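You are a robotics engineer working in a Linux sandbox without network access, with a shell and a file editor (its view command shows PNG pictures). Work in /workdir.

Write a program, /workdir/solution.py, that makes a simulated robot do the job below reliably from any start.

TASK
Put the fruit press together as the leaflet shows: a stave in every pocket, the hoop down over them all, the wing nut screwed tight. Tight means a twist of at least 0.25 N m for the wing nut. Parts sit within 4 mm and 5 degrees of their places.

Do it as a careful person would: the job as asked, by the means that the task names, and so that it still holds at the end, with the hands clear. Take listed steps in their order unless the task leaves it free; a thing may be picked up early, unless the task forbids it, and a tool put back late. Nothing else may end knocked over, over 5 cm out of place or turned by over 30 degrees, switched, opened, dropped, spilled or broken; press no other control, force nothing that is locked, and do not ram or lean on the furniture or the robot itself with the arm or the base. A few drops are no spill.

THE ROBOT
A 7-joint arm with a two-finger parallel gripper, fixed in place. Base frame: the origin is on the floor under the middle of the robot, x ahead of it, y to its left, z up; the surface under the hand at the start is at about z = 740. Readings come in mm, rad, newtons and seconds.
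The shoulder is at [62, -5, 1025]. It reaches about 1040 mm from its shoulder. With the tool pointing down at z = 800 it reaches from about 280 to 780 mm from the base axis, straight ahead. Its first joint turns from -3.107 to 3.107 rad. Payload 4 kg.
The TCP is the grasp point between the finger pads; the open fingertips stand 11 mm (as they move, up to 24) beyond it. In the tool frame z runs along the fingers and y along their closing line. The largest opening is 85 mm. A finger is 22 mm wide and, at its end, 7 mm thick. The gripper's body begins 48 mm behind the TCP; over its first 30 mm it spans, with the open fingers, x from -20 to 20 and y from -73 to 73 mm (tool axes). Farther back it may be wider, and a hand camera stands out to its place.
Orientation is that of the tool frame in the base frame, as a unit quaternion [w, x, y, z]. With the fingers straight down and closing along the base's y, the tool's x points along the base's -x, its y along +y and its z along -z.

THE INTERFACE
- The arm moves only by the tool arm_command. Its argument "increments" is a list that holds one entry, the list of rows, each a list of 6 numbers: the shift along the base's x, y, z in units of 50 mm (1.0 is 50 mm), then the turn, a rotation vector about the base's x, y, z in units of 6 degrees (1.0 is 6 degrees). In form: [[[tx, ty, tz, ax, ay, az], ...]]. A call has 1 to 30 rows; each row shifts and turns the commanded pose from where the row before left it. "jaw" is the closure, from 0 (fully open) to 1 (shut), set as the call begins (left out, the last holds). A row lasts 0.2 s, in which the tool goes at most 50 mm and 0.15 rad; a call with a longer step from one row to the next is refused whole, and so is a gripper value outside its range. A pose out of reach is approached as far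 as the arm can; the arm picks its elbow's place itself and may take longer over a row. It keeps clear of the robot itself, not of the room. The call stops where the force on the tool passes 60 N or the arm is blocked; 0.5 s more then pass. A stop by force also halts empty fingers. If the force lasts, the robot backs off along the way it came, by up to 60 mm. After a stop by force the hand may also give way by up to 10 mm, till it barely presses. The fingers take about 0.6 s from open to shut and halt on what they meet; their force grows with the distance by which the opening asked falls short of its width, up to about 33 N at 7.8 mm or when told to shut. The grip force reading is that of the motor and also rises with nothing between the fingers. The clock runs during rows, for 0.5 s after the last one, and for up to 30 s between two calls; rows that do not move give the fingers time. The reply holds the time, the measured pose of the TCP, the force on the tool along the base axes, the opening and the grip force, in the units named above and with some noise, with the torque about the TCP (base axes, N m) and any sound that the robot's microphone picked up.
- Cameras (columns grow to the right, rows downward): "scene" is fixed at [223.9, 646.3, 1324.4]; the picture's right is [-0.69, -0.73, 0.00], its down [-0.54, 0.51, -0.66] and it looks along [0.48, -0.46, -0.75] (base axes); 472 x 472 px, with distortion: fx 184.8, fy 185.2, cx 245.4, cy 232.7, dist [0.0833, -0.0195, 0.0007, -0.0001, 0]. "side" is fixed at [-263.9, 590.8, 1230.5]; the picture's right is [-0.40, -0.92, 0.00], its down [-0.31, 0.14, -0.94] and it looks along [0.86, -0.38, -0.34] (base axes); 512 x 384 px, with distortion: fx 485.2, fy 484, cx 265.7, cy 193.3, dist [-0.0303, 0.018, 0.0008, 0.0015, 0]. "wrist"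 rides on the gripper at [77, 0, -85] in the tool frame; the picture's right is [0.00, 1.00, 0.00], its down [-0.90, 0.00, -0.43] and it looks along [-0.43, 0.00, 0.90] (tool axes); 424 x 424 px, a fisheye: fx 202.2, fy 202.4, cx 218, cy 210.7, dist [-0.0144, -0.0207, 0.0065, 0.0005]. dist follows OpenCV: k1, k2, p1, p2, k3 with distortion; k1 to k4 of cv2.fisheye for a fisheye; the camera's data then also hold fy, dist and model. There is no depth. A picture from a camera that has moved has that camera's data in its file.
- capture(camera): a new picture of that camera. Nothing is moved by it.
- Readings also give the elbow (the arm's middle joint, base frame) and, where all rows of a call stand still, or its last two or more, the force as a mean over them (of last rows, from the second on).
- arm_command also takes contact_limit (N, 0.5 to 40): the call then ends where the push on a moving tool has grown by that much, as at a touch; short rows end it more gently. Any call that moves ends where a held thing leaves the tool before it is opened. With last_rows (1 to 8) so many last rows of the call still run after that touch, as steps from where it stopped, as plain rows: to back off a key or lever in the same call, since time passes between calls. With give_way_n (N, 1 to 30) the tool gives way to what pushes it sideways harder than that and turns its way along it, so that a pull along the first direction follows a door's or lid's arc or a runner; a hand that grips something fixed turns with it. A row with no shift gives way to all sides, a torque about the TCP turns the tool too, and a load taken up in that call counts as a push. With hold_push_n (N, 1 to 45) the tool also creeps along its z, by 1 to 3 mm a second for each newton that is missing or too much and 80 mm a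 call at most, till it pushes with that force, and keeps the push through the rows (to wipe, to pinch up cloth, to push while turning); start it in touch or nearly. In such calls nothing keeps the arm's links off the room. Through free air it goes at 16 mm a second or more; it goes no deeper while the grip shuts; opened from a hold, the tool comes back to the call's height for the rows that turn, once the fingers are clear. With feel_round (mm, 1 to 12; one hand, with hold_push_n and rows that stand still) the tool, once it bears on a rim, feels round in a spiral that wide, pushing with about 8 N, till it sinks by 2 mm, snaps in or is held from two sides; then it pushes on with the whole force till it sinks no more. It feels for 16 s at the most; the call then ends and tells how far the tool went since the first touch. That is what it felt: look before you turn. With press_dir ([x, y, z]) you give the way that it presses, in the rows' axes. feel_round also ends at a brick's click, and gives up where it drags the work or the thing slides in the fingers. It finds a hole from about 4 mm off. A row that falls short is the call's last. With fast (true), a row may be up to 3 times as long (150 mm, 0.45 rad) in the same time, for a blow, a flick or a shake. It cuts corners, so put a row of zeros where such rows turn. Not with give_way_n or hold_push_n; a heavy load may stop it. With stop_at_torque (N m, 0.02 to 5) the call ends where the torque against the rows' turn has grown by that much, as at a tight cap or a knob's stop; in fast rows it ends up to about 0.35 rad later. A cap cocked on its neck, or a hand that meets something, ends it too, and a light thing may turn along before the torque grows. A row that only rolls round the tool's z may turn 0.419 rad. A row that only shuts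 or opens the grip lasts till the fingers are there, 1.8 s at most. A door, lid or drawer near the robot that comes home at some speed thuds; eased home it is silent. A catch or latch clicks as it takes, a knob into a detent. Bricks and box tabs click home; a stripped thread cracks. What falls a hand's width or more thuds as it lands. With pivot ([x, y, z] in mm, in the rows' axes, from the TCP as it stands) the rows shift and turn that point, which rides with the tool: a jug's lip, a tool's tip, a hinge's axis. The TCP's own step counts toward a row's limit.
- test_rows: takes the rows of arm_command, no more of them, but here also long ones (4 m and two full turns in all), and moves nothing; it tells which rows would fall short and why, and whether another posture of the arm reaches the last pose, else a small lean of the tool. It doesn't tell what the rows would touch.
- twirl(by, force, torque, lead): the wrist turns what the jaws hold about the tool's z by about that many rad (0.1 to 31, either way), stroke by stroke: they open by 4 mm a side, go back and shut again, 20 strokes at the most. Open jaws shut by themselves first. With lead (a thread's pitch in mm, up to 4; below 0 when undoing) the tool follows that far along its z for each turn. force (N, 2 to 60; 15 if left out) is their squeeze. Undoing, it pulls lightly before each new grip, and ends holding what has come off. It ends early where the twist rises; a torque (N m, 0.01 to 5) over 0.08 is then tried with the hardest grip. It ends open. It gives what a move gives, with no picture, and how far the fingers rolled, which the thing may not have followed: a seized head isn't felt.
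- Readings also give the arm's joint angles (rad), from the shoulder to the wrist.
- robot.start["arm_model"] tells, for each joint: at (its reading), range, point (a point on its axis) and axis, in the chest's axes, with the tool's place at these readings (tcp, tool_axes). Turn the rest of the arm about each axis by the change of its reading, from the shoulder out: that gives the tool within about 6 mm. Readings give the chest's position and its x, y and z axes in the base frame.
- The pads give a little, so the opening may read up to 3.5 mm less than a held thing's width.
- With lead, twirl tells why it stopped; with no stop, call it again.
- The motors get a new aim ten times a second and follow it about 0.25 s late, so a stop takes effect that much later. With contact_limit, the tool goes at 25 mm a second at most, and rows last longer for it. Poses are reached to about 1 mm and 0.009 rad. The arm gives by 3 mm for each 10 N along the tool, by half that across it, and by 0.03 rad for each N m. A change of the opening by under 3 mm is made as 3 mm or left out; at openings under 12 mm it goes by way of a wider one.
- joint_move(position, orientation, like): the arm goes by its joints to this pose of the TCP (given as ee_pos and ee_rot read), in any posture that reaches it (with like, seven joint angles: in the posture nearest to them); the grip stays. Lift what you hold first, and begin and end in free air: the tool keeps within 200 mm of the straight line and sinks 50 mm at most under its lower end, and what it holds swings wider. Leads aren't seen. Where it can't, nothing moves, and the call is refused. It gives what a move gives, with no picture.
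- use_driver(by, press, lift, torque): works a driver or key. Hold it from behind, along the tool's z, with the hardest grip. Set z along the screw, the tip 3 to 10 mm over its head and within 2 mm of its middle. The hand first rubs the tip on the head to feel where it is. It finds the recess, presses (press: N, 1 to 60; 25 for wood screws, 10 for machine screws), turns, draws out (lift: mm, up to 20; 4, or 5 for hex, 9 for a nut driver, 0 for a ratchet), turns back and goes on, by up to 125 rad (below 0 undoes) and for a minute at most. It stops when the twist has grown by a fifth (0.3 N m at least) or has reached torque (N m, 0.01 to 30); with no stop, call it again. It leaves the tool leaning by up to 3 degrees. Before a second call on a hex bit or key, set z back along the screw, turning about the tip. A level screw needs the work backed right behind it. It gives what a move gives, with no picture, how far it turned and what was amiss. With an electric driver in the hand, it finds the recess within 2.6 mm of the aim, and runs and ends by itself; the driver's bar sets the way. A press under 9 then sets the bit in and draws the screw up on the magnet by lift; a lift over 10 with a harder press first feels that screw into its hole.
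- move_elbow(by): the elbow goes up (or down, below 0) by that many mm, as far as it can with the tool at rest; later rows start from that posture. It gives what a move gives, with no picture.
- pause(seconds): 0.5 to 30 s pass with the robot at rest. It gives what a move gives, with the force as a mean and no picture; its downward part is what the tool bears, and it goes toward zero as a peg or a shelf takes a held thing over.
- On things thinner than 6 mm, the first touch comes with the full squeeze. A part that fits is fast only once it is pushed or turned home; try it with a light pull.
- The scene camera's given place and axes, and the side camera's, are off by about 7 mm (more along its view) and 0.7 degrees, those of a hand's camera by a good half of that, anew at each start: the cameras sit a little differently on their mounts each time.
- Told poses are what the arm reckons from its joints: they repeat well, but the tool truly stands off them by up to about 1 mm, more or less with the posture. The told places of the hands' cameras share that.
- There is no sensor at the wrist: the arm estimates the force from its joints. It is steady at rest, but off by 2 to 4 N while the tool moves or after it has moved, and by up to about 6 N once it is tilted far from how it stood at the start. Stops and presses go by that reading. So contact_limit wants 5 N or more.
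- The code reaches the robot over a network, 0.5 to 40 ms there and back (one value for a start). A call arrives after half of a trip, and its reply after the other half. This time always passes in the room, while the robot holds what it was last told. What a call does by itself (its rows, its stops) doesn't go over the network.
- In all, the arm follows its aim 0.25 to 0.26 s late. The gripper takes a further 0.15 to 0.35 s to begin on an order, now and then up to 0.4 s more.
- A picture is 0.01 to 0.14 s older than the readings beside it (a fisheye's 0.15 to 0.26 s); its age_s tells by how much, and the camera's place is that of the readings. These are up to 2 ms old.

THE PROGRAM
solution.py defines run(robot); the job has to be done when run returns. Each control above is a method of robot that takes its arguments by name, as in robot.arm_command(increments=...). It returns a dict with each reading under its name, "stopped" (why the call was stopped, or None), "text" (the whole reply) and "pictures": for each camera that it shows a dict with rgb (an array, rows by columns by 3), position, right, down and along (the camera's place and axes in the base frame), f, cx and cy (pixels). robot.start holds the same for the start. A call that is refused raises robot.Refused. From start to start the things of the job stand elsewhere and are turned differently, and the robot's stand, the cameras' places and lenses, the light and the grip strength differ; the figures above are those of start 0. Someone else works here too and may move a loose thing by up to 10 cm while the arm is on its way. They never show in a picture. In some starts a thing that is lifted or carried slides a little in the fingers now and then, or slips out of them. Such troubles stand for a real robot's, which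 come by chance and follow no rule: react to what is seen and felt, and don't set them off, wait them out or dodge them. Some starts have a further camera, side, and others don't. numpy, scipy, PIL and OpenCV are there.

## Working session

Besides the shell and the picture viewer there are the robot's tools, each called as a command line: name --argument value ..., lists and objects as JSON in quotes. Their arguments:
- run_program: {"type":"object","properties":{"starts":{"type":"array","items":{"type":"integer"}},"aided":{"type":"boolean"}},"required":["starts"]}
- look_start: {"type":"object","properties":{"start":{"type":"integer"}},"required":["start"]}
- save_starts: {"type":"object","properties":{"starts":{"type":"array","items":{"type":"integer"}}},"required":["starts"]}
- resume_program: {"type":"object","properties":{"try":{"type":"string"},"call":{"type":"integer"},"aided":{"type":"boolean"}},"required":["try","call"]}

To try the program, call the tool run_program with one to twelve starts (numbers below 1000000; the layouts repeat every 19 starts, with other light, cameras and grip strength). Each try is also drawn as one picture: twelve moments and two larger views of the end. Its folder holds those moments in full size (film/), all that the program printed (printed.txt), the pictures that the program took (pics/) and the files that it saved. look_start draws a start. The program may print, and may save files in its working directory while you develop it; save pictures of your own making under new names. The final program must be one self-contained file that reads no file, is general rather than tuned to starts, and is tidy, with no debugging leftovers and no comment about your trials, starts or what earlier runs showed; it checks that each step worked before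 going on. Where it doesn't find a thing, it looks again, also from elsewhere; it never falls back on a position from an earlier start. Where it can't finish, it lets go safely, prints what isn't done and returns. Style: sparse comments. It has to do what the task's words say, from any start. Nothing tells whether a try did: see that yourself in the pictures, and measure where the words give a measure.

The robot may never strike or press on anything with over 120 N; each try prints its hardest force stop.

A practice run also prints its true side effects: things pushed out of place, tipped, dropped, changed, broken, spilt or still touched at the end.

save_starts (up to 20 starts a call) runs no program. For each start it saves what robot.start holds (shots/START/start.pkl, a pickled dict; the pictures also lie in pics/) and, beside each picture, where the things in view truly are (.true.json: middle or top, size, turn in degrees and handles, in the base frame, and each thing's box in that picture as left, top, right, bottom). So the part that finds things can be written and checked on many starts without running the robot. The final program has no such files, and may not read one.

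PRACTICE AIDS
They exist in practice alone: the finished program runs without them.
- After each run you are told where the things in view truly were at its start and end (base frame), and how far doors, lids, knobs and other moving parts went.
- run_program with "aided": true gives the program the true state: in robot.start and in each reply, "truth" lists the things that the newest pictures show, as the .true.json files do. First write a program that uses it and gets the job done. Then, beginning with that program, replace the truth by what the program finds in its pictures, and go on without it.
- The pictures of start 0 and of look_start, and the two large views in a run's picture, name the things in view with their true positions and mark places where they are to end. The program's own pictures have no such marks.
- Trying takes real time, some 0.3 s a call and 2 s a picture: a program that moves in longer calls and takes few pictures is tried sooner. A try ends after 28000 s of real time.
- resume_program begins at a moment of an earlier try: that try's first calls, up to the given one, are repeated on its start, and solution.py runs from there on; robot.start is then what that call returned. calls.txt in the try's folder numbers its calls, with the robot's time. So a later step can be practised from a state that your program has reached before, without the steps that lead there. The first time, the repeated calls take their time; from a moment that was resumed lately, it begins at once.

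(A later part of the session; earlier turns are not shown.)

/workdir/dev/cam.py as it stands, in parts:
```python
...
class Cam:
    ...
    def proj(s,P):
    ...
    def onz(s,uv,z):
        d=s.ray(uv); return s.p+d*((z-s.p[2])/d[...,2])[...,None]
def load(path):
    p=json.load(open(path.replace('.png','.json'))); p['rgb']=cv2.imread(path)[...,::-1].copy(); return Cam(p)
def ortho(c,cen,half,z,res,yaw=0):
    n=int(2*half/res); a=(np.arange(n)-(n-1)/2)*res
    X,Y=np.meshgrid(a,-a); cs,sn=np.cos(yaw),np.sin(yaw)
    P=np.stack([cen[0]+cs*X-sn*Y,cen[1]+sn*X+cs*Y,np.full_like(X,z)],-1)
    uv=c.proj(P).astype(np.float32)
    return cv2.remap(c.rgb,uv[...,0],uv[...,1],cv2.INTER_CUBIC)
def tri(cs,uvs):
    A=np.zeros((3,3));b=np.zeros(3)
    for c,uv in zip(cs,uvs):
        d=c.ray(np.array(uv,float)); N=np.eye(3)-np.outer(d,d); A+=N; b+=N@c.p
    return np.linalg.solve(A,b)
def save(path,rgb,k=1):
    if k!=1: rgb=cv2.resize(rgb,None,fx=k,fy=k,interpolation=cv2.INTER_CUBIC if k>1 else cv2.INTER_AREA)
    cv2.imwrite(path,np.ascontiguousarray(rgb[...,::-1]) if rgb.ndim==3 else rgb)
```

```bash
cd /workdir/runs/002_start0; ls . pics film; cut -c1-900 printed.txt | head -50; head calls.txt | cut -c1-300
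```

```text
.:
calls.txt
film
film.png
pics
printed.txt
solution.py

film:
00_0s.png
01_6s.png
02_6s.png
03_12s.png
04_19s.png
05_24s.png
06_24s.png
07_30s.png
08_36s.png
09_43s.png
10_43s.png
11_43s.png

pics:
000_scene.json
000_scene.png
000_side.json
000_side.png
000_wrist.json
000_wrist.png
003_wrist.json
003_wrist.png
006_wrist.json
006_wrist.png
008_wrist.json
008_wrist.png
012_wrist.json
012_wrist.png
014_wrist.json
014_wrist.png
017_wrist.json
017_wrist.png
020_wrist.json
020_wrist.png
024_wrist.json
024_wrist.png
026_wrist.json
026_wrist.png
029_wrist.json
029_wrist.png
031_wrist.json
031_wrist.png
035_wrist.json
035_wrist.png
040_wrist.json
040_wrist.png
dict_keys(['stopped', 'text', 'time', 'ee_pos', 'ee_rot', 'ft_force', 'moment', 'gripper_width', 'gripper_force', 'joint angles', 'elbow', 'chest position', 'chest axes', 'truth', 'pictures', 'arm_model'])
[{'name': 'oak stave', 'centre': [274.0, 397.0, 800.0], 'size': [27.0, 10.0, 105.0], 'yaw': -37.0, 'tilt': 0, 'foot_top_z': [748.0, 853.0]}, {'name': 'oak stave', 'centre': [309.0, 370.0, 800.0], 'size': [27.0, 10.0, 105.0], 'yaw': -37.0, 'tilt': 0, 'foot_top_z': [748.0, 853.0]}, {'name': 'oak stave', 'centre': [344.0, 344.0, 800.0], 'size': [27.0, 10.0, 105.0], 'yaw': -37.0, 'tilt': 0, 'foot_top_z': [748.0, 853.0]}, {'name': 'oak stave', 'centre': [379.0, 318.0, 800.0], 'size': [27.0, 10.0, 105.0], 'yaw': -37.0, 'tilt': 0, 'foot_top_z': [748.0, 853.0]}, {'name': 'oak stave', 'centre': [415.0, 291.0, 800.0], 'size': [27.0, 10.0, 105.0], 'yaw': -37.0, 'tilt': 0, 'foot_top_z': [748.0, 853.0]}, {'name': 'oak stave', 'centre': [309.0, 445.0, 800.0], 'size': [27.0, 10.0, 105.0], 'yaw': -37.0, 'tilt': 0, 'foot_top_z': [748.0, 853.0]}, {'name': 'oak stave', 'centre': [345.0, 418.0, 800.0], 'siz
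go [ 478  248 1100] -> [ 478.4  247.9 1099.7] ang err [0. 0. 0.] None [-0.6, -0.1, -0.1] 85.3 [0.314, 0.449, -0.379, 1.14, 0.162, 1.581, 2.484] [] 1.2
time: 1.2
ee_pos: [478.4, 247.9, 1099.7]
ee_rot: [0.0, 0.0, 1.0, 0.0]
ft_force: [-0.6, -0.1, -0.1]
moment: [0.04, 0.06, -0.1]
gripper_width: 85.3
gripper_force: 0.0
joint angles: [0.314, 0.449, -0.379, 1.14, 0.162, 1.581, 2.484]
elbow: [234.0, 49.9, 1404.9]
joints allow a turn about the tool's z of: [6.283, -0.698]
chest position: [-0.1, 0.1, 1024.9]
chest axes: [[1.0, 0.0, 0.0], [0.0, 1.0, 0.0], [0.0, 0.0, 1.0]]
dict_keys(['stopped', 'text', 'time', 'ee_pos', 'ee_rot', 'ft_force', 'moment', 'gripper_width', 'gripper_force', 'joint angles', 'elbow', "joints allow a turn about the tool's z of", 'chest position', 'chest axes', 'truth', 'pictures'])
go [ 669.   487.3 1021. ] -> [ 669.3  487.1 1021.6] ang err [0.002 0.003 0.002] None [0.4, 0.5, -0.4] 85.3 [0.414, 1.157, -1.477, 0.518, 1.318, 1.449, 3.06] [] 4.9
go [ 599.   547.3 1021. ] -> [ 598.6  547.5 1021.6] ang err [-0.     0.002  0.002] None [1.0, -0.9, -0.2] 85.3 [0.494, 1.124, -1.424, 0.648, 1.306, 1.419, 2.859] [] 6.3
go [ 739.   427.3 1021. ] -> [ 675.5  480.7 1020.6] ang err [-0.004 -0.004  0.   ] None [-0.4, -0.7, -0.5] 85.3 [0.412, 1.232, -1.805, 0.508, 1.632, 1.543, 3.067] [] 8.2
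taken
go [ 500  250 1100] -> [ 500.2  250.  1099.6] ang err [-0.001  0.006 -0.001] None [-0.8, -0.6, 0.5] 85.3 [-0.023, 0.82, -1.473, 1.045, 0.867, 1.854, 2.403] [] 10.4
go [ 647.5  251.8 1000.5] -> [ 574.3  251.6 1050.6] ang err [-0.071  0.204 -0.003] None [-0.6, -1.0, 0.3] 85.3 [0.319, 0.974, -0.723, 0.41, 0.546, 2.056, 2.876] [] 12.1
go [577.2 226.2 977.8] -> [576.5 226.2 977.2] ang err [-0.004 -0.001  0.001] None [1.0, -0.8, 0.2] 85.3 [-0.007, 0.841, -0.972, 1.115, 0.661, 1.484, 2.656] [] 13.6
go [ 450  150 1050] -> [ 450.5  149.8 1050.4] ang err [0.001 0.004 0.003] None [0.5, 0.5, -0.4] 85.3 [-0.372, 0.492, -1.159, 1.506, 0.454, 1.436, 2.684] [] 15.2
go [582.4 220.4 896.8] -> [581.7 221.3 896.6] ang err [ 0.004 -0.009  0.   ] None [0.4, -0.8, -0.2] 85.3 [-0.194, 0.757, -0.946, 1.676, 0.89, 0.777, 2.574] [] 17.1
go [553.9 204.  971.2] -> [554.7 204.2 972.1] ang err [-0.002  0.008 -0.006] None [1.1, -0.5, -1.6] 85.3 [0.264, 0.279, -0.037, 2.161, 1.117, -0.173, 2.204] [] 19.3
go [ 450  100 1050] -> [ 449.5   99.5 1050.5] ang err [0.003 0.005 0.003] None [0.4, -1.4, -1.1] 85.3 [1.201, 0.66, 1.676, 1.611, 2.485, -1.599, 0.822] [] 24.4
go [467.7 145.1 818.5] -> [467.9 144.7 817.2] ang err [-0.004 -0.003 -0.   ] None [0.6, -0.5, 0.5] 85.3 [1.103, 1.018, 1.349, 1.897, 2.054, -1.22, 0.941] [] 26.3
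go [587.5  11.  800.4] -> [587.5  11.5 800. ] ang err [ 0.006 -0.002  0.002] None [-0.4, -0.7, -0.7] 85.3 [0.656, 1.152, 1.3, 1.56, 2.012, -1.325, 0.789] [] 28.2
go [747.9   0.  828.1] -> [7.482e+02 1.000e-01 8.277e+02] ang err [-0.002 -0.004 -0.   ] None [1.2, 1.0, -0.6] 85.3 [0.431, 1.223, 1.26, 1.042, 1.936, -1.349, 0.552] [] 30.0
go [923.4  59.  828.3] -> [923.1  59.1 829.2] ang err [0.002 0.005 0.001] None [1.9, -0.9, 0.0] 85.3 [0.311, 1.386, 1.283, 0.524, 1.805, -1.072, 0.216] [] 32.1
go [ 700   50 1050] -> [ 699.9   50.5 1049.3] ang err [ 0.     0.008 -0.006] None [-0.3, -0.2, 0.1] 85.3 [0.29, 1.016, 1.307, 0.422, 2.04, -1.963, 0.162] [] 34.2
go [667.2 131.5 845.6] -> [667.  131.8 845.4] ang err [-0.005 -0.009  0.005] None [0.0, 0.2, -0.6] 85.3 [0.682, 1.23, 1.388, 1.087, 1.955, -1.585, -0.155] [] 36.2
go [ 600   50 1050] -> [ 599.7   49.7 1051.3] ang err [-0.006  0.004 -0.002] None [-0.1, -0.7, -0.1] 85.3 [0.649, 0.862, 1.461, 1.089, 2.248, -1.799, 0.482] [] 37.9
go [ 400  300 1050] -> [ 400.7  299.2 1050. ] ang err [-0.001  0.002 -0.   ] None [0.0, -0.4, -0.4] 85.3 [1.517, 0.731, 1.571, 1.442, 2.405, -1.665, 0.754] [] 41.0
go [375.4 385.8 962.8] -> [375.4 387.2 963.5] ang err [ 0.002 -0.001  0.   ] None [0.3, -2.0, 0.0] 85.3 [1.342, 1.011, 1.251, 1.023, 2.393, -1.922, 0.567] [] 43.3
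1 1.2 s arm_command
2 4.9 s arm_command
3 4.9 s capture
4 6.3 s arm_command
5 6.3 s capture
6 8.2 s arm_command
7 8.2 s capture
8 10.4 s arm_command
9 12.1 s arm_command
10 12.1 s capture
```

```bash
cd /workdir; python3 - <<'E'
import sys,glob; sys.path.insert(0,'/workdir/dev')
from cam import *
fs=sorted(glob.glob('runs/002_start0/pics/*wrist.png'))[1:]
print(fs)
ims=[cv2.imread(f) for f in fs]
cv2.imwrite('v/t.png',cv2.resize(np.hstack([i[:340] for i in ims[:2]]),None,fx=2.2,fy=2.2,interpolation=cv2.INTER_CUBIC))
sub=ims[3:]+[ims[0]*0]*3
cv2.imwrite('v/t2.png',np.vstack([np.hstack([i[:380] for i in sub[r*4:r*4+4]]) for r in range(3)]))
E
```

```text
['runs/002_start0/pics/003_wrist.png', 'runs/002_start0/pics/006_wrist.png', 'runs/002_start0/pics/008_wrist.png', 'runs/002_start0/pics/012_wrist.png', 'runs/002_start0/pics/014_wrist.png', 'runs/002_start0/pics/017_wrist.png', 'runs/002_start0/pics/020_wrist.png', 'runs/002_start0/pics/024_wrist.png', 'runs/002_start0/pics/026_wrist.png', 'runs/002_start0/pics/029_wrist.png', 'runs/002_start0/pics/031_wrist.png', 'runs/002_start0/pics/035_wrist.png', 'runs/002_start0/pics/040_wrist.png']
```

View /workdir/v/t.png

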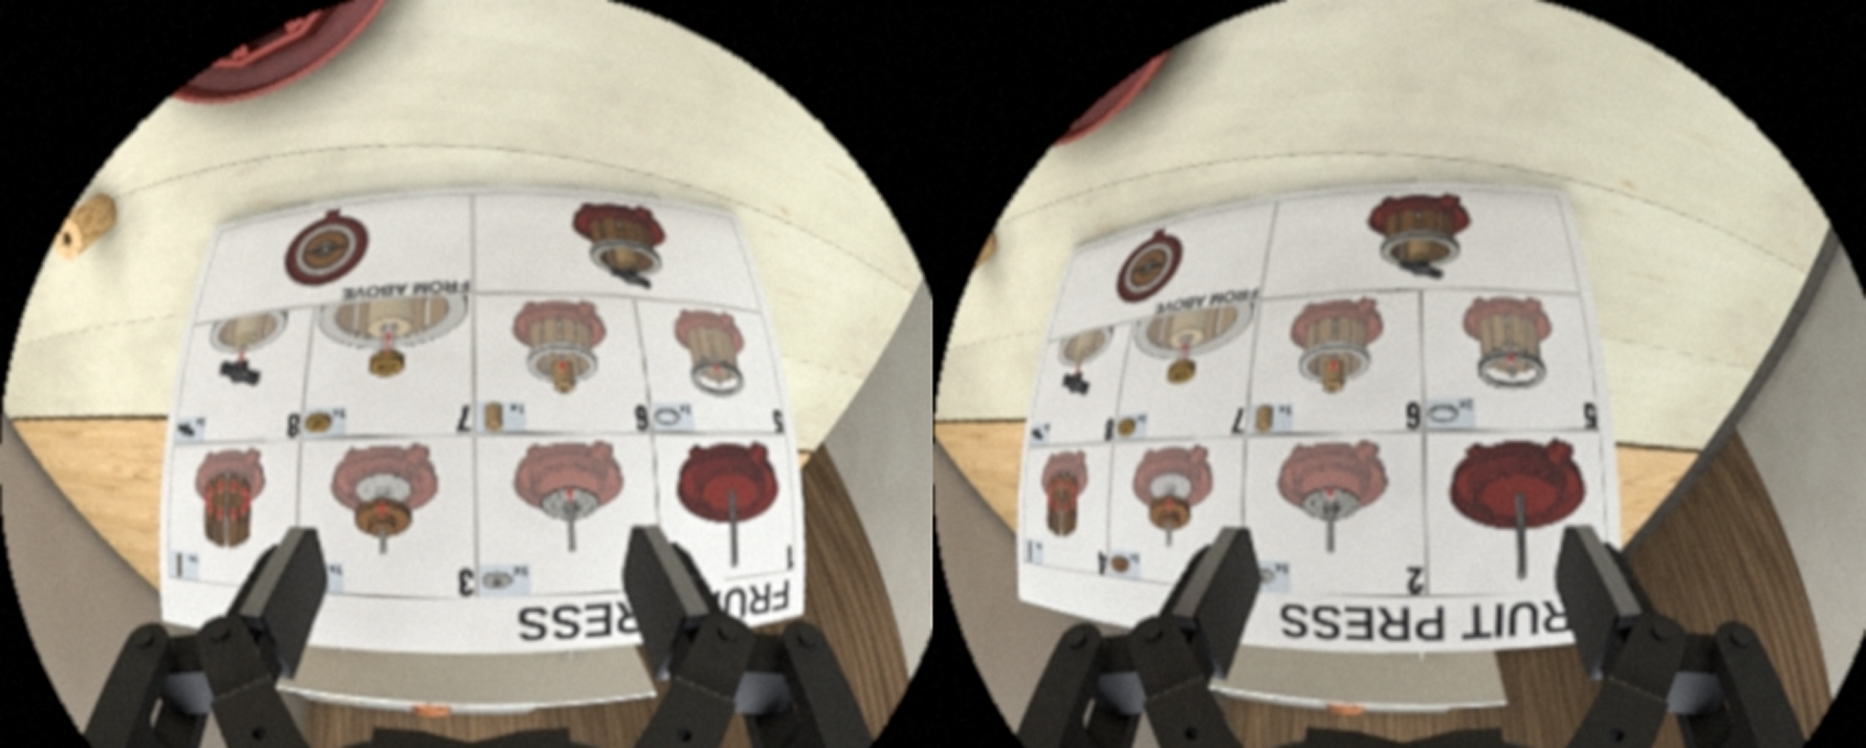

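View /workdir/v/t2.png

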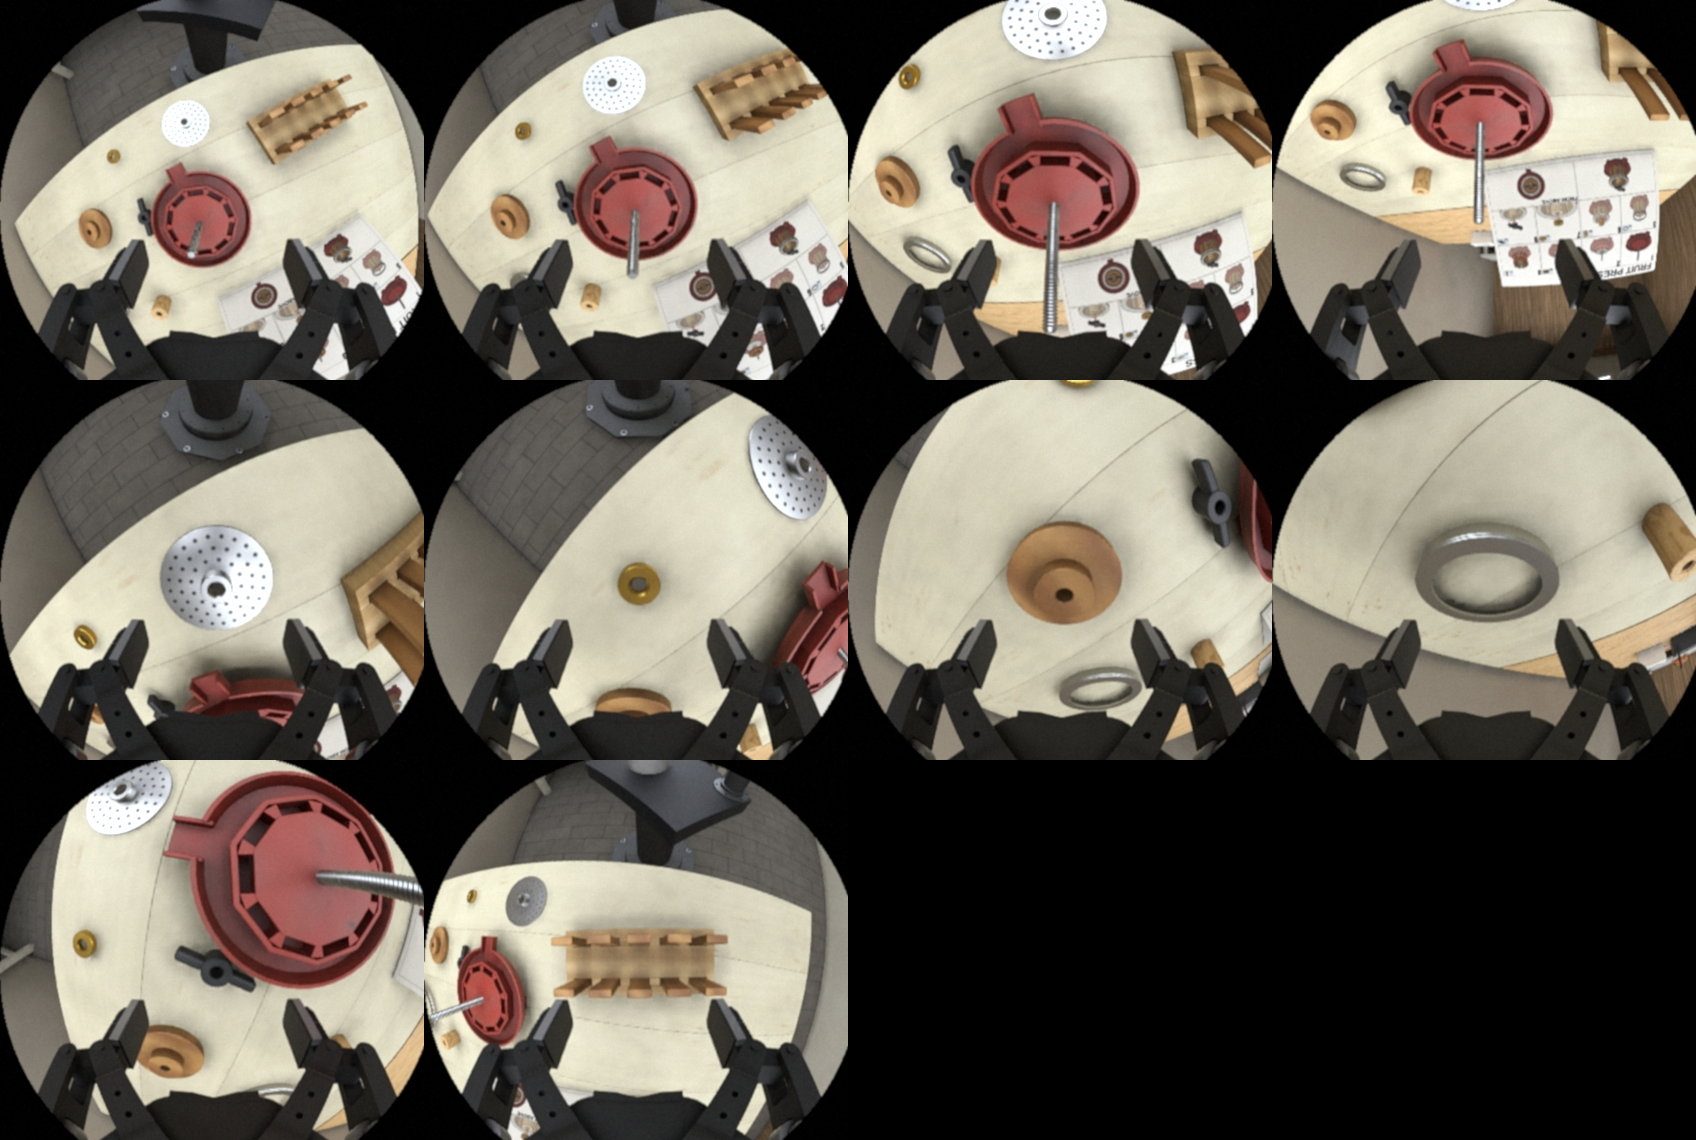

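```bash
cd /workdir; python3 - <<'E'
import sys,glob; sys.path.insert(0,'/workdir/dev')
from cam import *
P='runs/002_start0/pics/%03d_wrist.png'
a,b,c=[load(P%i) for i in (3,6,8)]
# leaflet plane from corners
k=2.2
A=tri([a,b],[np.array([735,210])/k,np.array([1567-933,188])/k])
B=tri([a,b],[np.array([221,222])/k,np.array([1078-933,243])/k])
C=tri([a,b],[np.array([160,622])/k,np.array([1018-933,598])/k])
print(A,B,C,np.linalg.norm(A-B),np.linalg.norm(C-B))
A=a.onz(np.array([735,210])/k,742);B=a.onz(np.array([221,222])/k,742);print(A,B)
u=(B-A); v=C-B; v-=u*(u@v)/(u@u)
U,V=np.meshgrid(np.linspace(-.03,1.03,1400),np.linspace(1.05,-.03,1150))
uv=a.proj(A+U[...,None]*u+V[...,None]*v).astype(np.float32)
save('v/t.png',cv2.remap(a.rgb,uv[...,0],uv[...,1],cv2.INTER_LANCZOS4))
E
```

```text
[492.98068876 603.13910407 728.96796979] [826.54999081 334.05655156 729.86019852] [ 926.71363356  453.62013706 1004.13237135] 428.572858923681 315.52088852900357
[497.00679264 595.31743867 742.        ] [818.78654905 336.98278083 742.        ]
```

View /workdir/v/t.png

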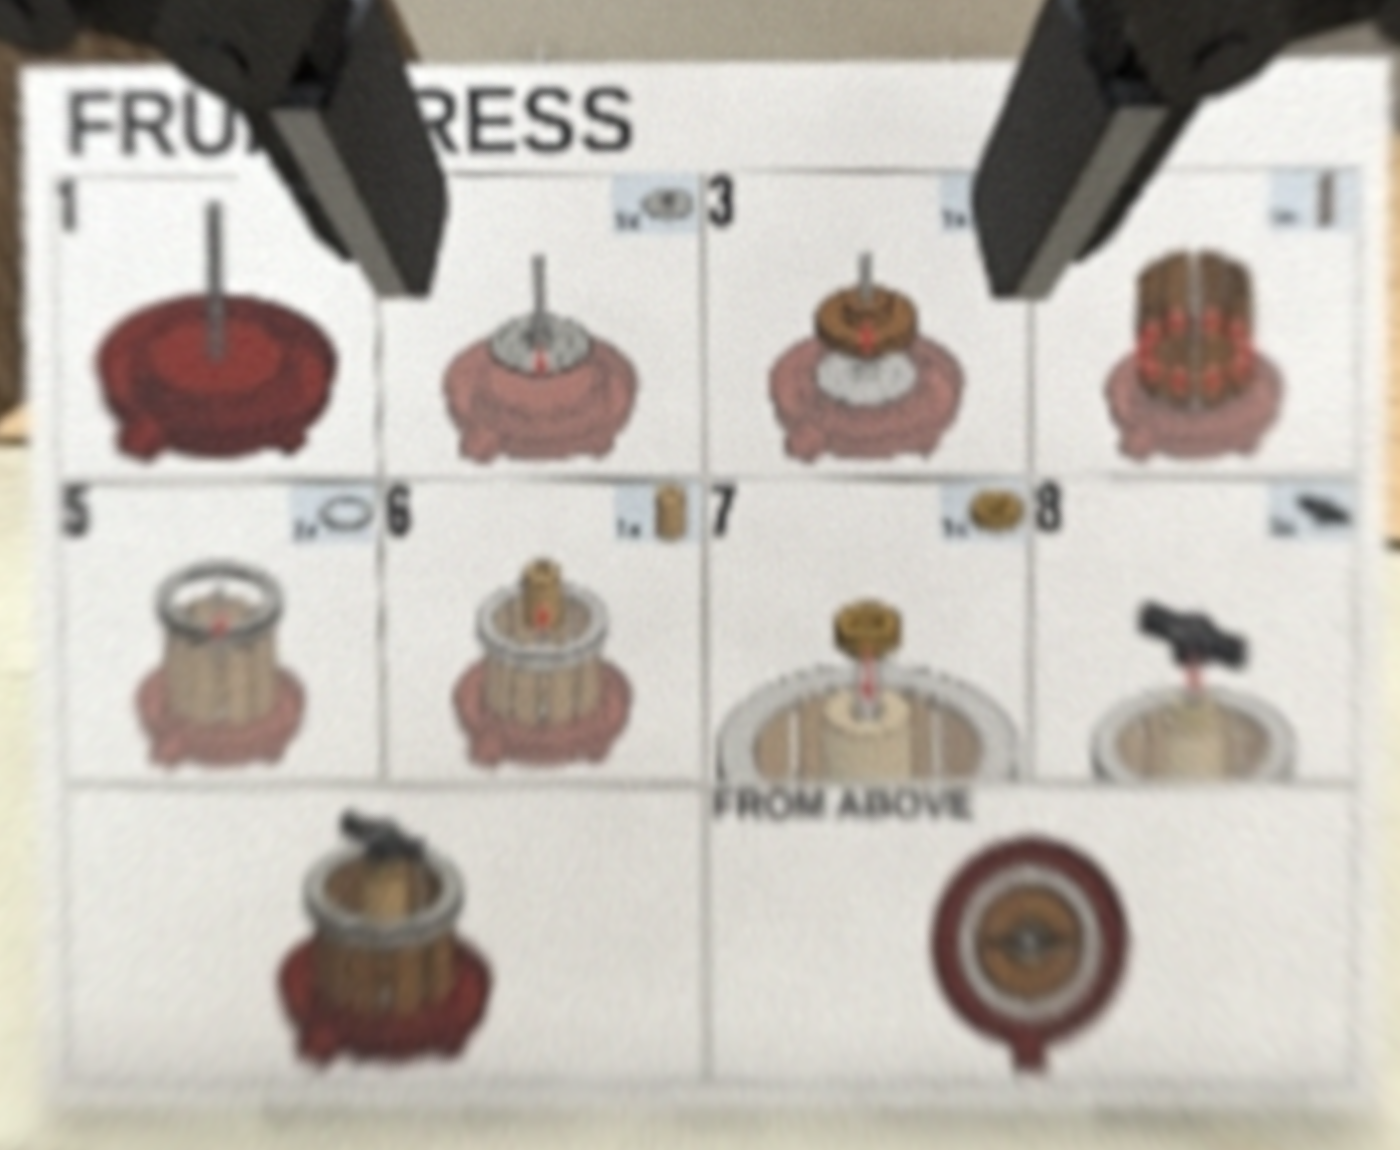

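```bash
cd /workdir; python3 - <<'E'
import sys,glob; sys.path.insert(0,'/workdir/dev')
from cam import *
P='runs/002_start0/pics/%03d_wrist.png'
cs=[load(P%i) for i in (12,14,17,20,35)]
# find z making ortho views consistent
for z in range(790,822,3):
    os_=[ortho(c,(618,241),75,z,0.5)[...,0].astype(np.float32) for c in cs]
    n=os_[0].shape[0]; yy,xx=np.mgrid[:n,:n]; r=np.hypot(xx-n/2,yy-n/2)*.5; m=((r>45)&(r<70)).astype(np.float32)
    out=[]
    for o in os_[1:]:
        a=os_[0]-cv2.GaussianBlur(os_[0],(0,0),10); b=o-cv2.GaussianBlur(o,(0,0),10)
        res=cv2.matchTemplate(b,(a*m)[20:-20,20:-20],cv2.TM_CCOEFF_NORMED); _,mx,_,l=cv2.minMaxLoc(res); out.append((round(mx,2),(l[0]-20)/2,(l[1]-20)/2))
    print(z,out)
def grid(im,res):
    im=im.copy(); n=im.shape[0]
    for k in range(-20,21):
        x=int(round((n-1)/2+k*10/res))
        if 0<=x<n:
            cv2.line(im,(x,n//2-4),(x,n//2+4),(0,255,0),1); cv2.line(im,(n//2-4,x),(n//2+4,x),(0,255,0),1)
    return im
ims=[grid(ortho(c,(618,241),110,802,0.3),.3) for c in (cs[1],cs[4])]
save('v/t.png',np.hstack(ims))
L=[(24,(464,144),756,60),(26,(575,11),750,30),(29,(756,0),774,60),(31,(979,59),757,80),(35,(675,127),766,50),(31,(887,217),796,40)]
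ims=[grid(ortho(load(P%i),c,h,z,h/250),h/250)[:499,:499] for i,c,z,h in L]
save('v/t2.png',np.vstack([np.hstack(ims[:3]),np.hstack(ims[3:])]))
E
```

```text
790 [(0.74, 0.0, -0.5), (0.69, 2.0, -0.5), (0.65, 2.0, 1.0), (0.6, -1.5, -7.0)]
793 [(0.75, 0.0, 0.0), (0.66, 0.5, 1.0), (0.61, 0.0, 2.5), (0.57, -0.5, -5.5)]
796 [(0.75, -0.5, 0.5), (0.59, -0.5, 2.0), (0.55, -1.5, 4.0), (0.51, 0.0, -3.5)]
799 [(0.75, -1.0, 1.0), (0.49, -2.0, 3.0), (0.48, -3.0, 5.0), (0.4, 0.5, -2.5)]
802 [(0.74, -1.5, 1.0), (0.37, -3.0, 4.0), (0.4, -4.5, 6.0), (0.26, 1.0, -2.0)]
805 [(0.73, -2.0, 1.5), (0.24, -4.5, 4.0), (0.3, -6.0, 7.0), (0.15, 1.0, -3.0)]
808 [(0.7, -2.5, 2.0), (0.15, -5.5, 3.0), (0.21, -7.5, 7.0), (0.12, -2.0, 8.5)]
811 [(0.67, -3.0, 2.0), (0.12, -8.0, 2.0), (0.16, -9.5, 6.5), (0.15, -2.5, 10.0)]
814 [(0.63, -3.5, 2.5), (0.14, -9.0, 2.5), (0.15, -10.0, 7.5), (0.11, 4.0, -2.0)]
817 [(0.59, -4.0, 3.0), (0.16, -10.0, 3.5), (0.13, -10.0, 9.0), (0.13, 5.0, -1.0)]
820 [(0.56, -4.5, 3.5), (0.16, -10.0, 5.0), (0.08, -10.0, 10.0), (0.15, 5.5, -0.5)]
```

View /workdir/v/t.png

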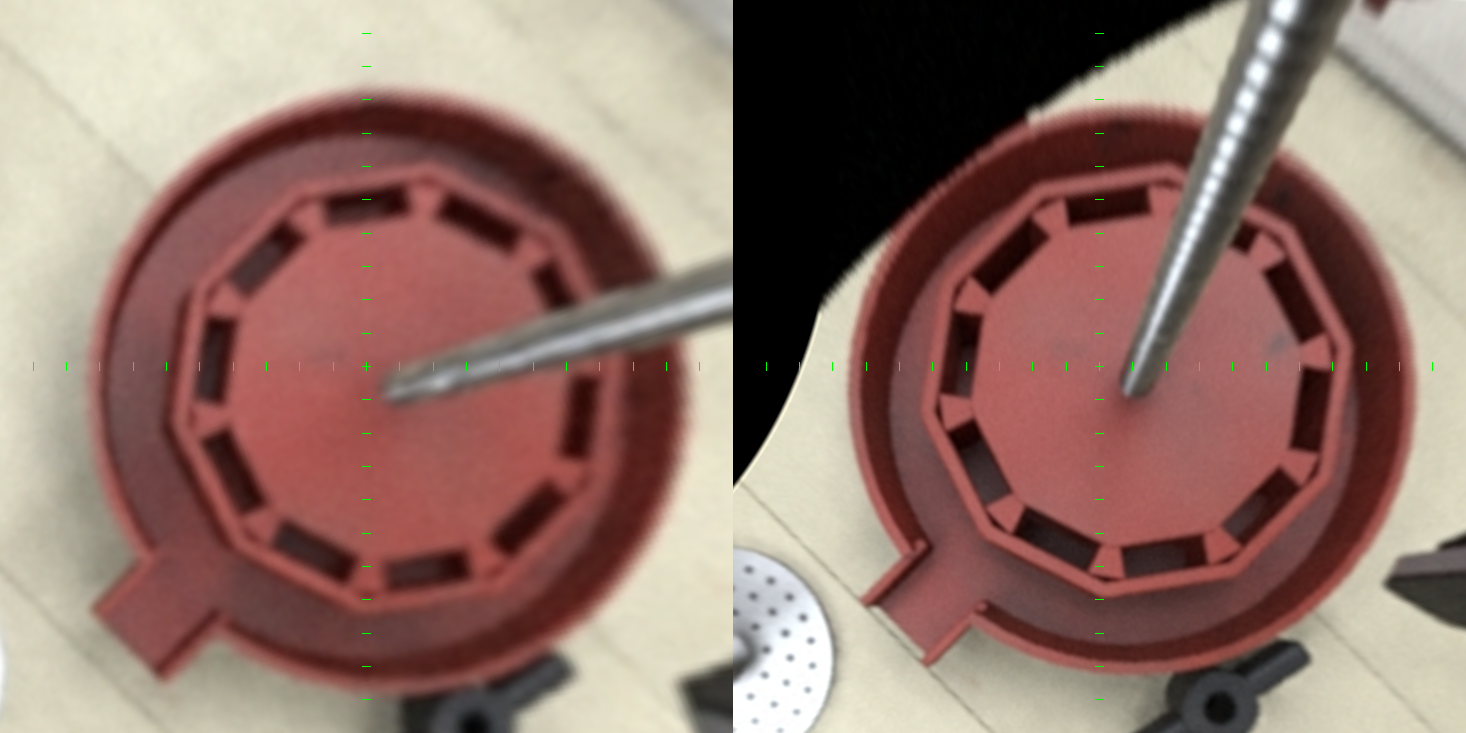

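View /workdir/v/t2.png

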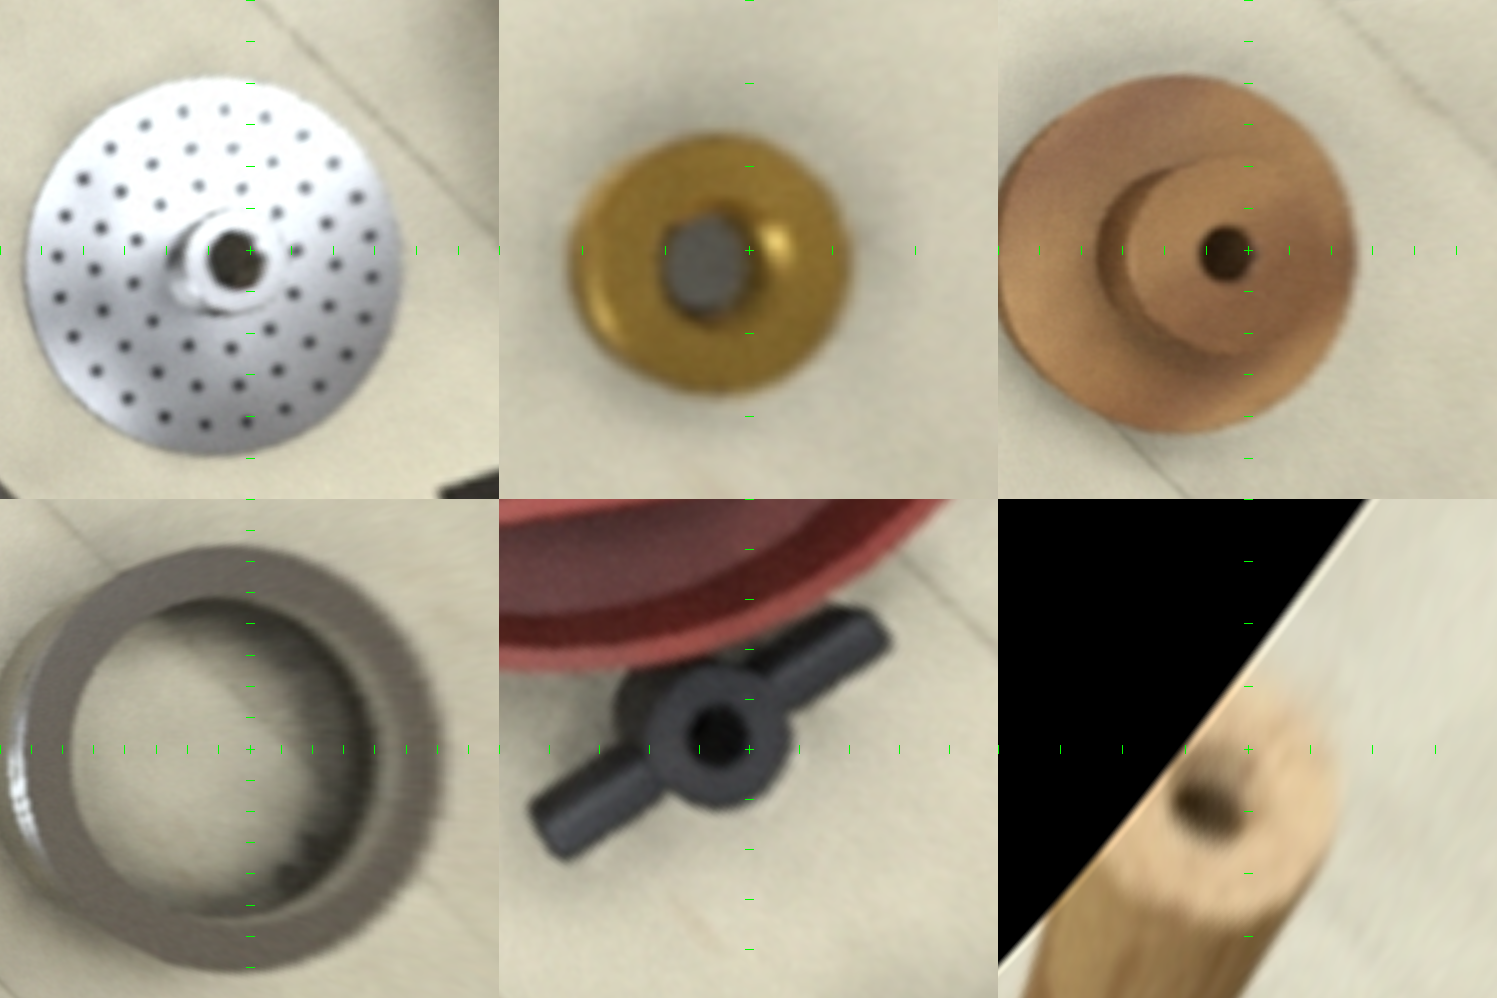

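```bash
cd /workdir; cat > dev/fit0.py <<'E'
import sys,glob,copy; sys.path.insert(0,'/workdir/dev')
from cam import *
from scipy.optimize import least_squares
from scipy.ndimage import map_coordinates, gaussian_filter1d
from scipy.spatial.transform import Rotation as Rot
def corr(c,d):
    n=copy.copy(c); n.p=c.p+c.M.T@d[:3]; n.M=Rot.from_rotvec(d[3:6]/200).as_matrix().T@c.M; return n
def pockets(x,y,z,yaw,r0,r1,w):
    P=[];N=[]
    for k in range(10):
        a=yaw+k*np.pi/5; u=np.array([np.cos(a),np.sin(a),0]); v=np.array([-np.sin(a),np.cos(a),0]); c=np.array([x,y,z])
        for t in np.linspace(-.7,.7,7)*w:
            P+=[c+r0*u+t*v,c+r1*u+t*v]; N+=[-u,u]
        for t in (.35,.5,.65):
            r=r0+t*(r1-r0); P+=[c+r*u+w*v,c+r*u-w*v]; N+=[v,-v]
    return np.array(P),np.array(N)
def measure(c,img,P,N,rng):
    uv=c.proj(P); T=np.cross(N,[0,0,1]); t=c.proj(P+T*.5)-uv; n=np.c_[-t[:,1],t[:,0]]; n/=np.linalg.norm(n,axis=1)[:,None]
    n*=np.sign(((c.proj(P+N*.5)-uv)*n).sum(1))[:,None]
    s=np.arange(-rng-1,rng+1.01,.25); q=uv[:,None]+s[None,:,None]*n[:,None]
    v=map_coordinates(img,[q[...,1],q[...,0]],order=3); g=gaussian_filter1d(v,2,axis=1,order=1)[:,4:-4]; s=s[4:-4]
    i=g.argmax(1); ok=(i>0)&(i<len(s)-1); i=np.clip(i,1,len(s)-2); j=np.arange(len(i))
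    a,b,d=g[j,i-1],g[j,i],g[j,i+1]; o=s[i]+.25*.5*(a-d)/(a-2*b+d-1e-9)
    ok&=(b>3)&(np.linalg.norm(uv-212,axis=1)<200)
    return uv+o[:,None]*n,n,ok
if __name__=='__main__':
    P='runs/002_start0/pics/%03d_wrist.png'
    cs=[load(P%i) for i in (0,12,14,17,20,35,40)]
    imgs=[c.rgb[...,0].astype(float) for c in cs]
    x=np.r_[629,236,788,np.radians(-8),52.5,63.5,14.5,np.zeros(6),0]
    per=np.zeros((len(cs),2))
    for it,rng in enumerate([3,3,2.5,2,2,1.5,1.5,1.5]):
        Pm,N=pockets(*x[:7]); M=[measure(corr(c,x[7:]),im,Pm,N,rng) for c,im in zip(cs,imgs)]
        def res(x,sep=False):
            Pm,N=pockets(*x[:7]); r=[(((corr(c,x[7:]).proj(Pm)-q)*n).sum(1)+x[13])[ok] for c,(q,n,ok) in zip(cs,M)]
            return r if sep else np.concatenate(r+[x[7:10]/20,x[10:13]/8])
        x=least_squares(res,x,loss='cauchy',f_scale=.3).x
        print(x.round(2),[(len(r),round(1.48*np.median(abs(r)),2)) for r in res(x,True)])
    np.save('dev/x0.npy',x)
    ims=[]
    for c in (cs[3],cs[5]):
        im=cv2.resize(c.rgb,None,fx=5,fy=5,interpolation=cv2.INTER_CUBIC); uv=(corr(c,x[7:]).proj(pockets(*x[:7])[0])+.5)*5-.5
        for u in uv: cv2.circle(im,tuple(np.round(u).astype(int)),2,(0,255,0),-1)
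        m=uv.mean(0).astype(int); im=np.pad(im,((500,500),(500,500),(0,0))); ims.append(im[m[1]+50:m[1]+950,m[0]+50:m[0]+950])
    save('v/t.png',np.hstack(ims))
E
python3 dev/fit0.py
```

```text
[ 6.3647e+02  2.4054e+02  7.9240e+02 -1.6000e-01  5.2010e+01  6.3800e+01
  1.4410e+01  1.0100e+00  3.8100e+00  9.1000e-01 -9.5000e-01  1.2000e+00
  1.5600e+00 -5.5000e-01] [(193, np.float64(0.18)), (180, np.float64(0.21)), (152, np.float64(0.21)), (45, np.float64(0.62)), (79, np.float64(0.19)), (33, np.float64(0.31)), (57, np.float64(0.58))]
[ 6.3746e+02  2.4098e+02  7.9299e+02 -1.6000e-01  5.2260e+01  6.3450e+01
  1.4080e+01  1.3500e+00  4.1700e+00  9.3000e-01 -1.4400e+00  1.0300e+00
  1.5500e+00 -4.2000e-01] [(191, np.float64(0.2)), (197, np.float64(0.21)), (195, np.float64(0.24)), (192, np.float64(0.3)), (193, np.float64(0.22)), (175, np.float64(0.45)), (197, np.float64(0.49))]
[ 6.3746e+02  2.4096e+02  7.9299e+02 -1.6000e-01  5.2260e+01  6.3440e+01
  1.4070e+01  1.3600e+00  4.1800e+00  9.1000e-01 -1.4300e+00  1.0200e+00
  1.5500e+00 -4.2000e-01] [(192, np.float64(0.2)), (196, np.float64(0.21)), (195, np.float64(0.24)), (192, np.float64(0.31)), (192, np.float64(0.21)), (174, np.float64(0.44)), (195, np.float64(0.49))]
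[ 6.3745e+02  2.4096e+02  7.9299e+02 -1.6000e-01  5.2270e+01  6.3440e+01
  1.4070e+01  1.3600e+00  4.1800e+00  9.1000e-01 -1.4300e+00  1.0200e+00
  1.5500e+00 -4.2000e-01] [(192, np.float64(0.2)), (196, np.float64(0.21)), (192, np.float64(0.24)), (192, np.float64(0.31)), (191, np.float64(0.22)), (172, np.float64(0.43)), (194, np.float64(0.48))]
[ 6.3745e+02  2.4096e+02  7.9299e+02 -1.6000e-01  5.2270e+01  6.3440e+01
  1.4070e+01  1.3600e+00  4.1800e+00  9.1000e-01 -1.4300e+00  1.0200e+00
  1.5500e+00 -4.2000e-01] [(192, np.float64(0.2)), (196, np.float64(0.21)), (192, np.float64(0.24)), (192, np.float64(0.31)), (191, np.float64(0.22)), (172, np.float64(0.43)), (194, np.float64(0.48))]
[ 6.3746e+02  2.4097e+02  7.9299e+02 -1.6000e-01  5.2270e+01  6.3440e+01
  1.4070e+01  1.3600e+00  4.1900e+00  9.1000e-01 -1.4300e+00  1.0200e+00
  1.5400e+00 -4.2000e-01] [(192, np.float64(0.2)), (196, np.float64(0.21)), (192, np.float64(0.24)), (192, np.float64(0.32)), (191, np.float64(0.22)), (172, np.float64(0.43)), (194, np.float64(0.49))]
[ 6.3746e+02  2.4097e+02  7.9299e+02 -1.6000e-01  5.2270e+01  6.3440e+01
  1.4070e+01  1.3600e+00  4.1900e+00  9.1000e-01 -1.4300e+00  1.0200e+00
  1.5400e+00 -4.2000e-01] [(192, np.float64(0.2)), (196, np.float64(0.21)), (192, np.float64(0.24)), (192, np.float64(0.32)), (191, np.float64(0.22)), (172, np.float64(0.43)), (194, np.float64(0.49))]
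[ 6.3746e+02  2.4097e+02  7.9299e+02 -1.6000e-01  5.2270e+01  6.3440e+01
  1.4070e+01  1.3600e+00  4.1900e+00  9.1000e-01 -1.4300e+00  1.0200e+00
  1.5400e+00 -4.2000e-01] [(192, np.float64(0.2)), (196, np.float64(0.21)), (192, np.float64(0.24)), (192, np.float64(0.32)), (191, np.float64(0.22)), (172, np.float64(0.43)), (194, np.float64(0.49))]
```

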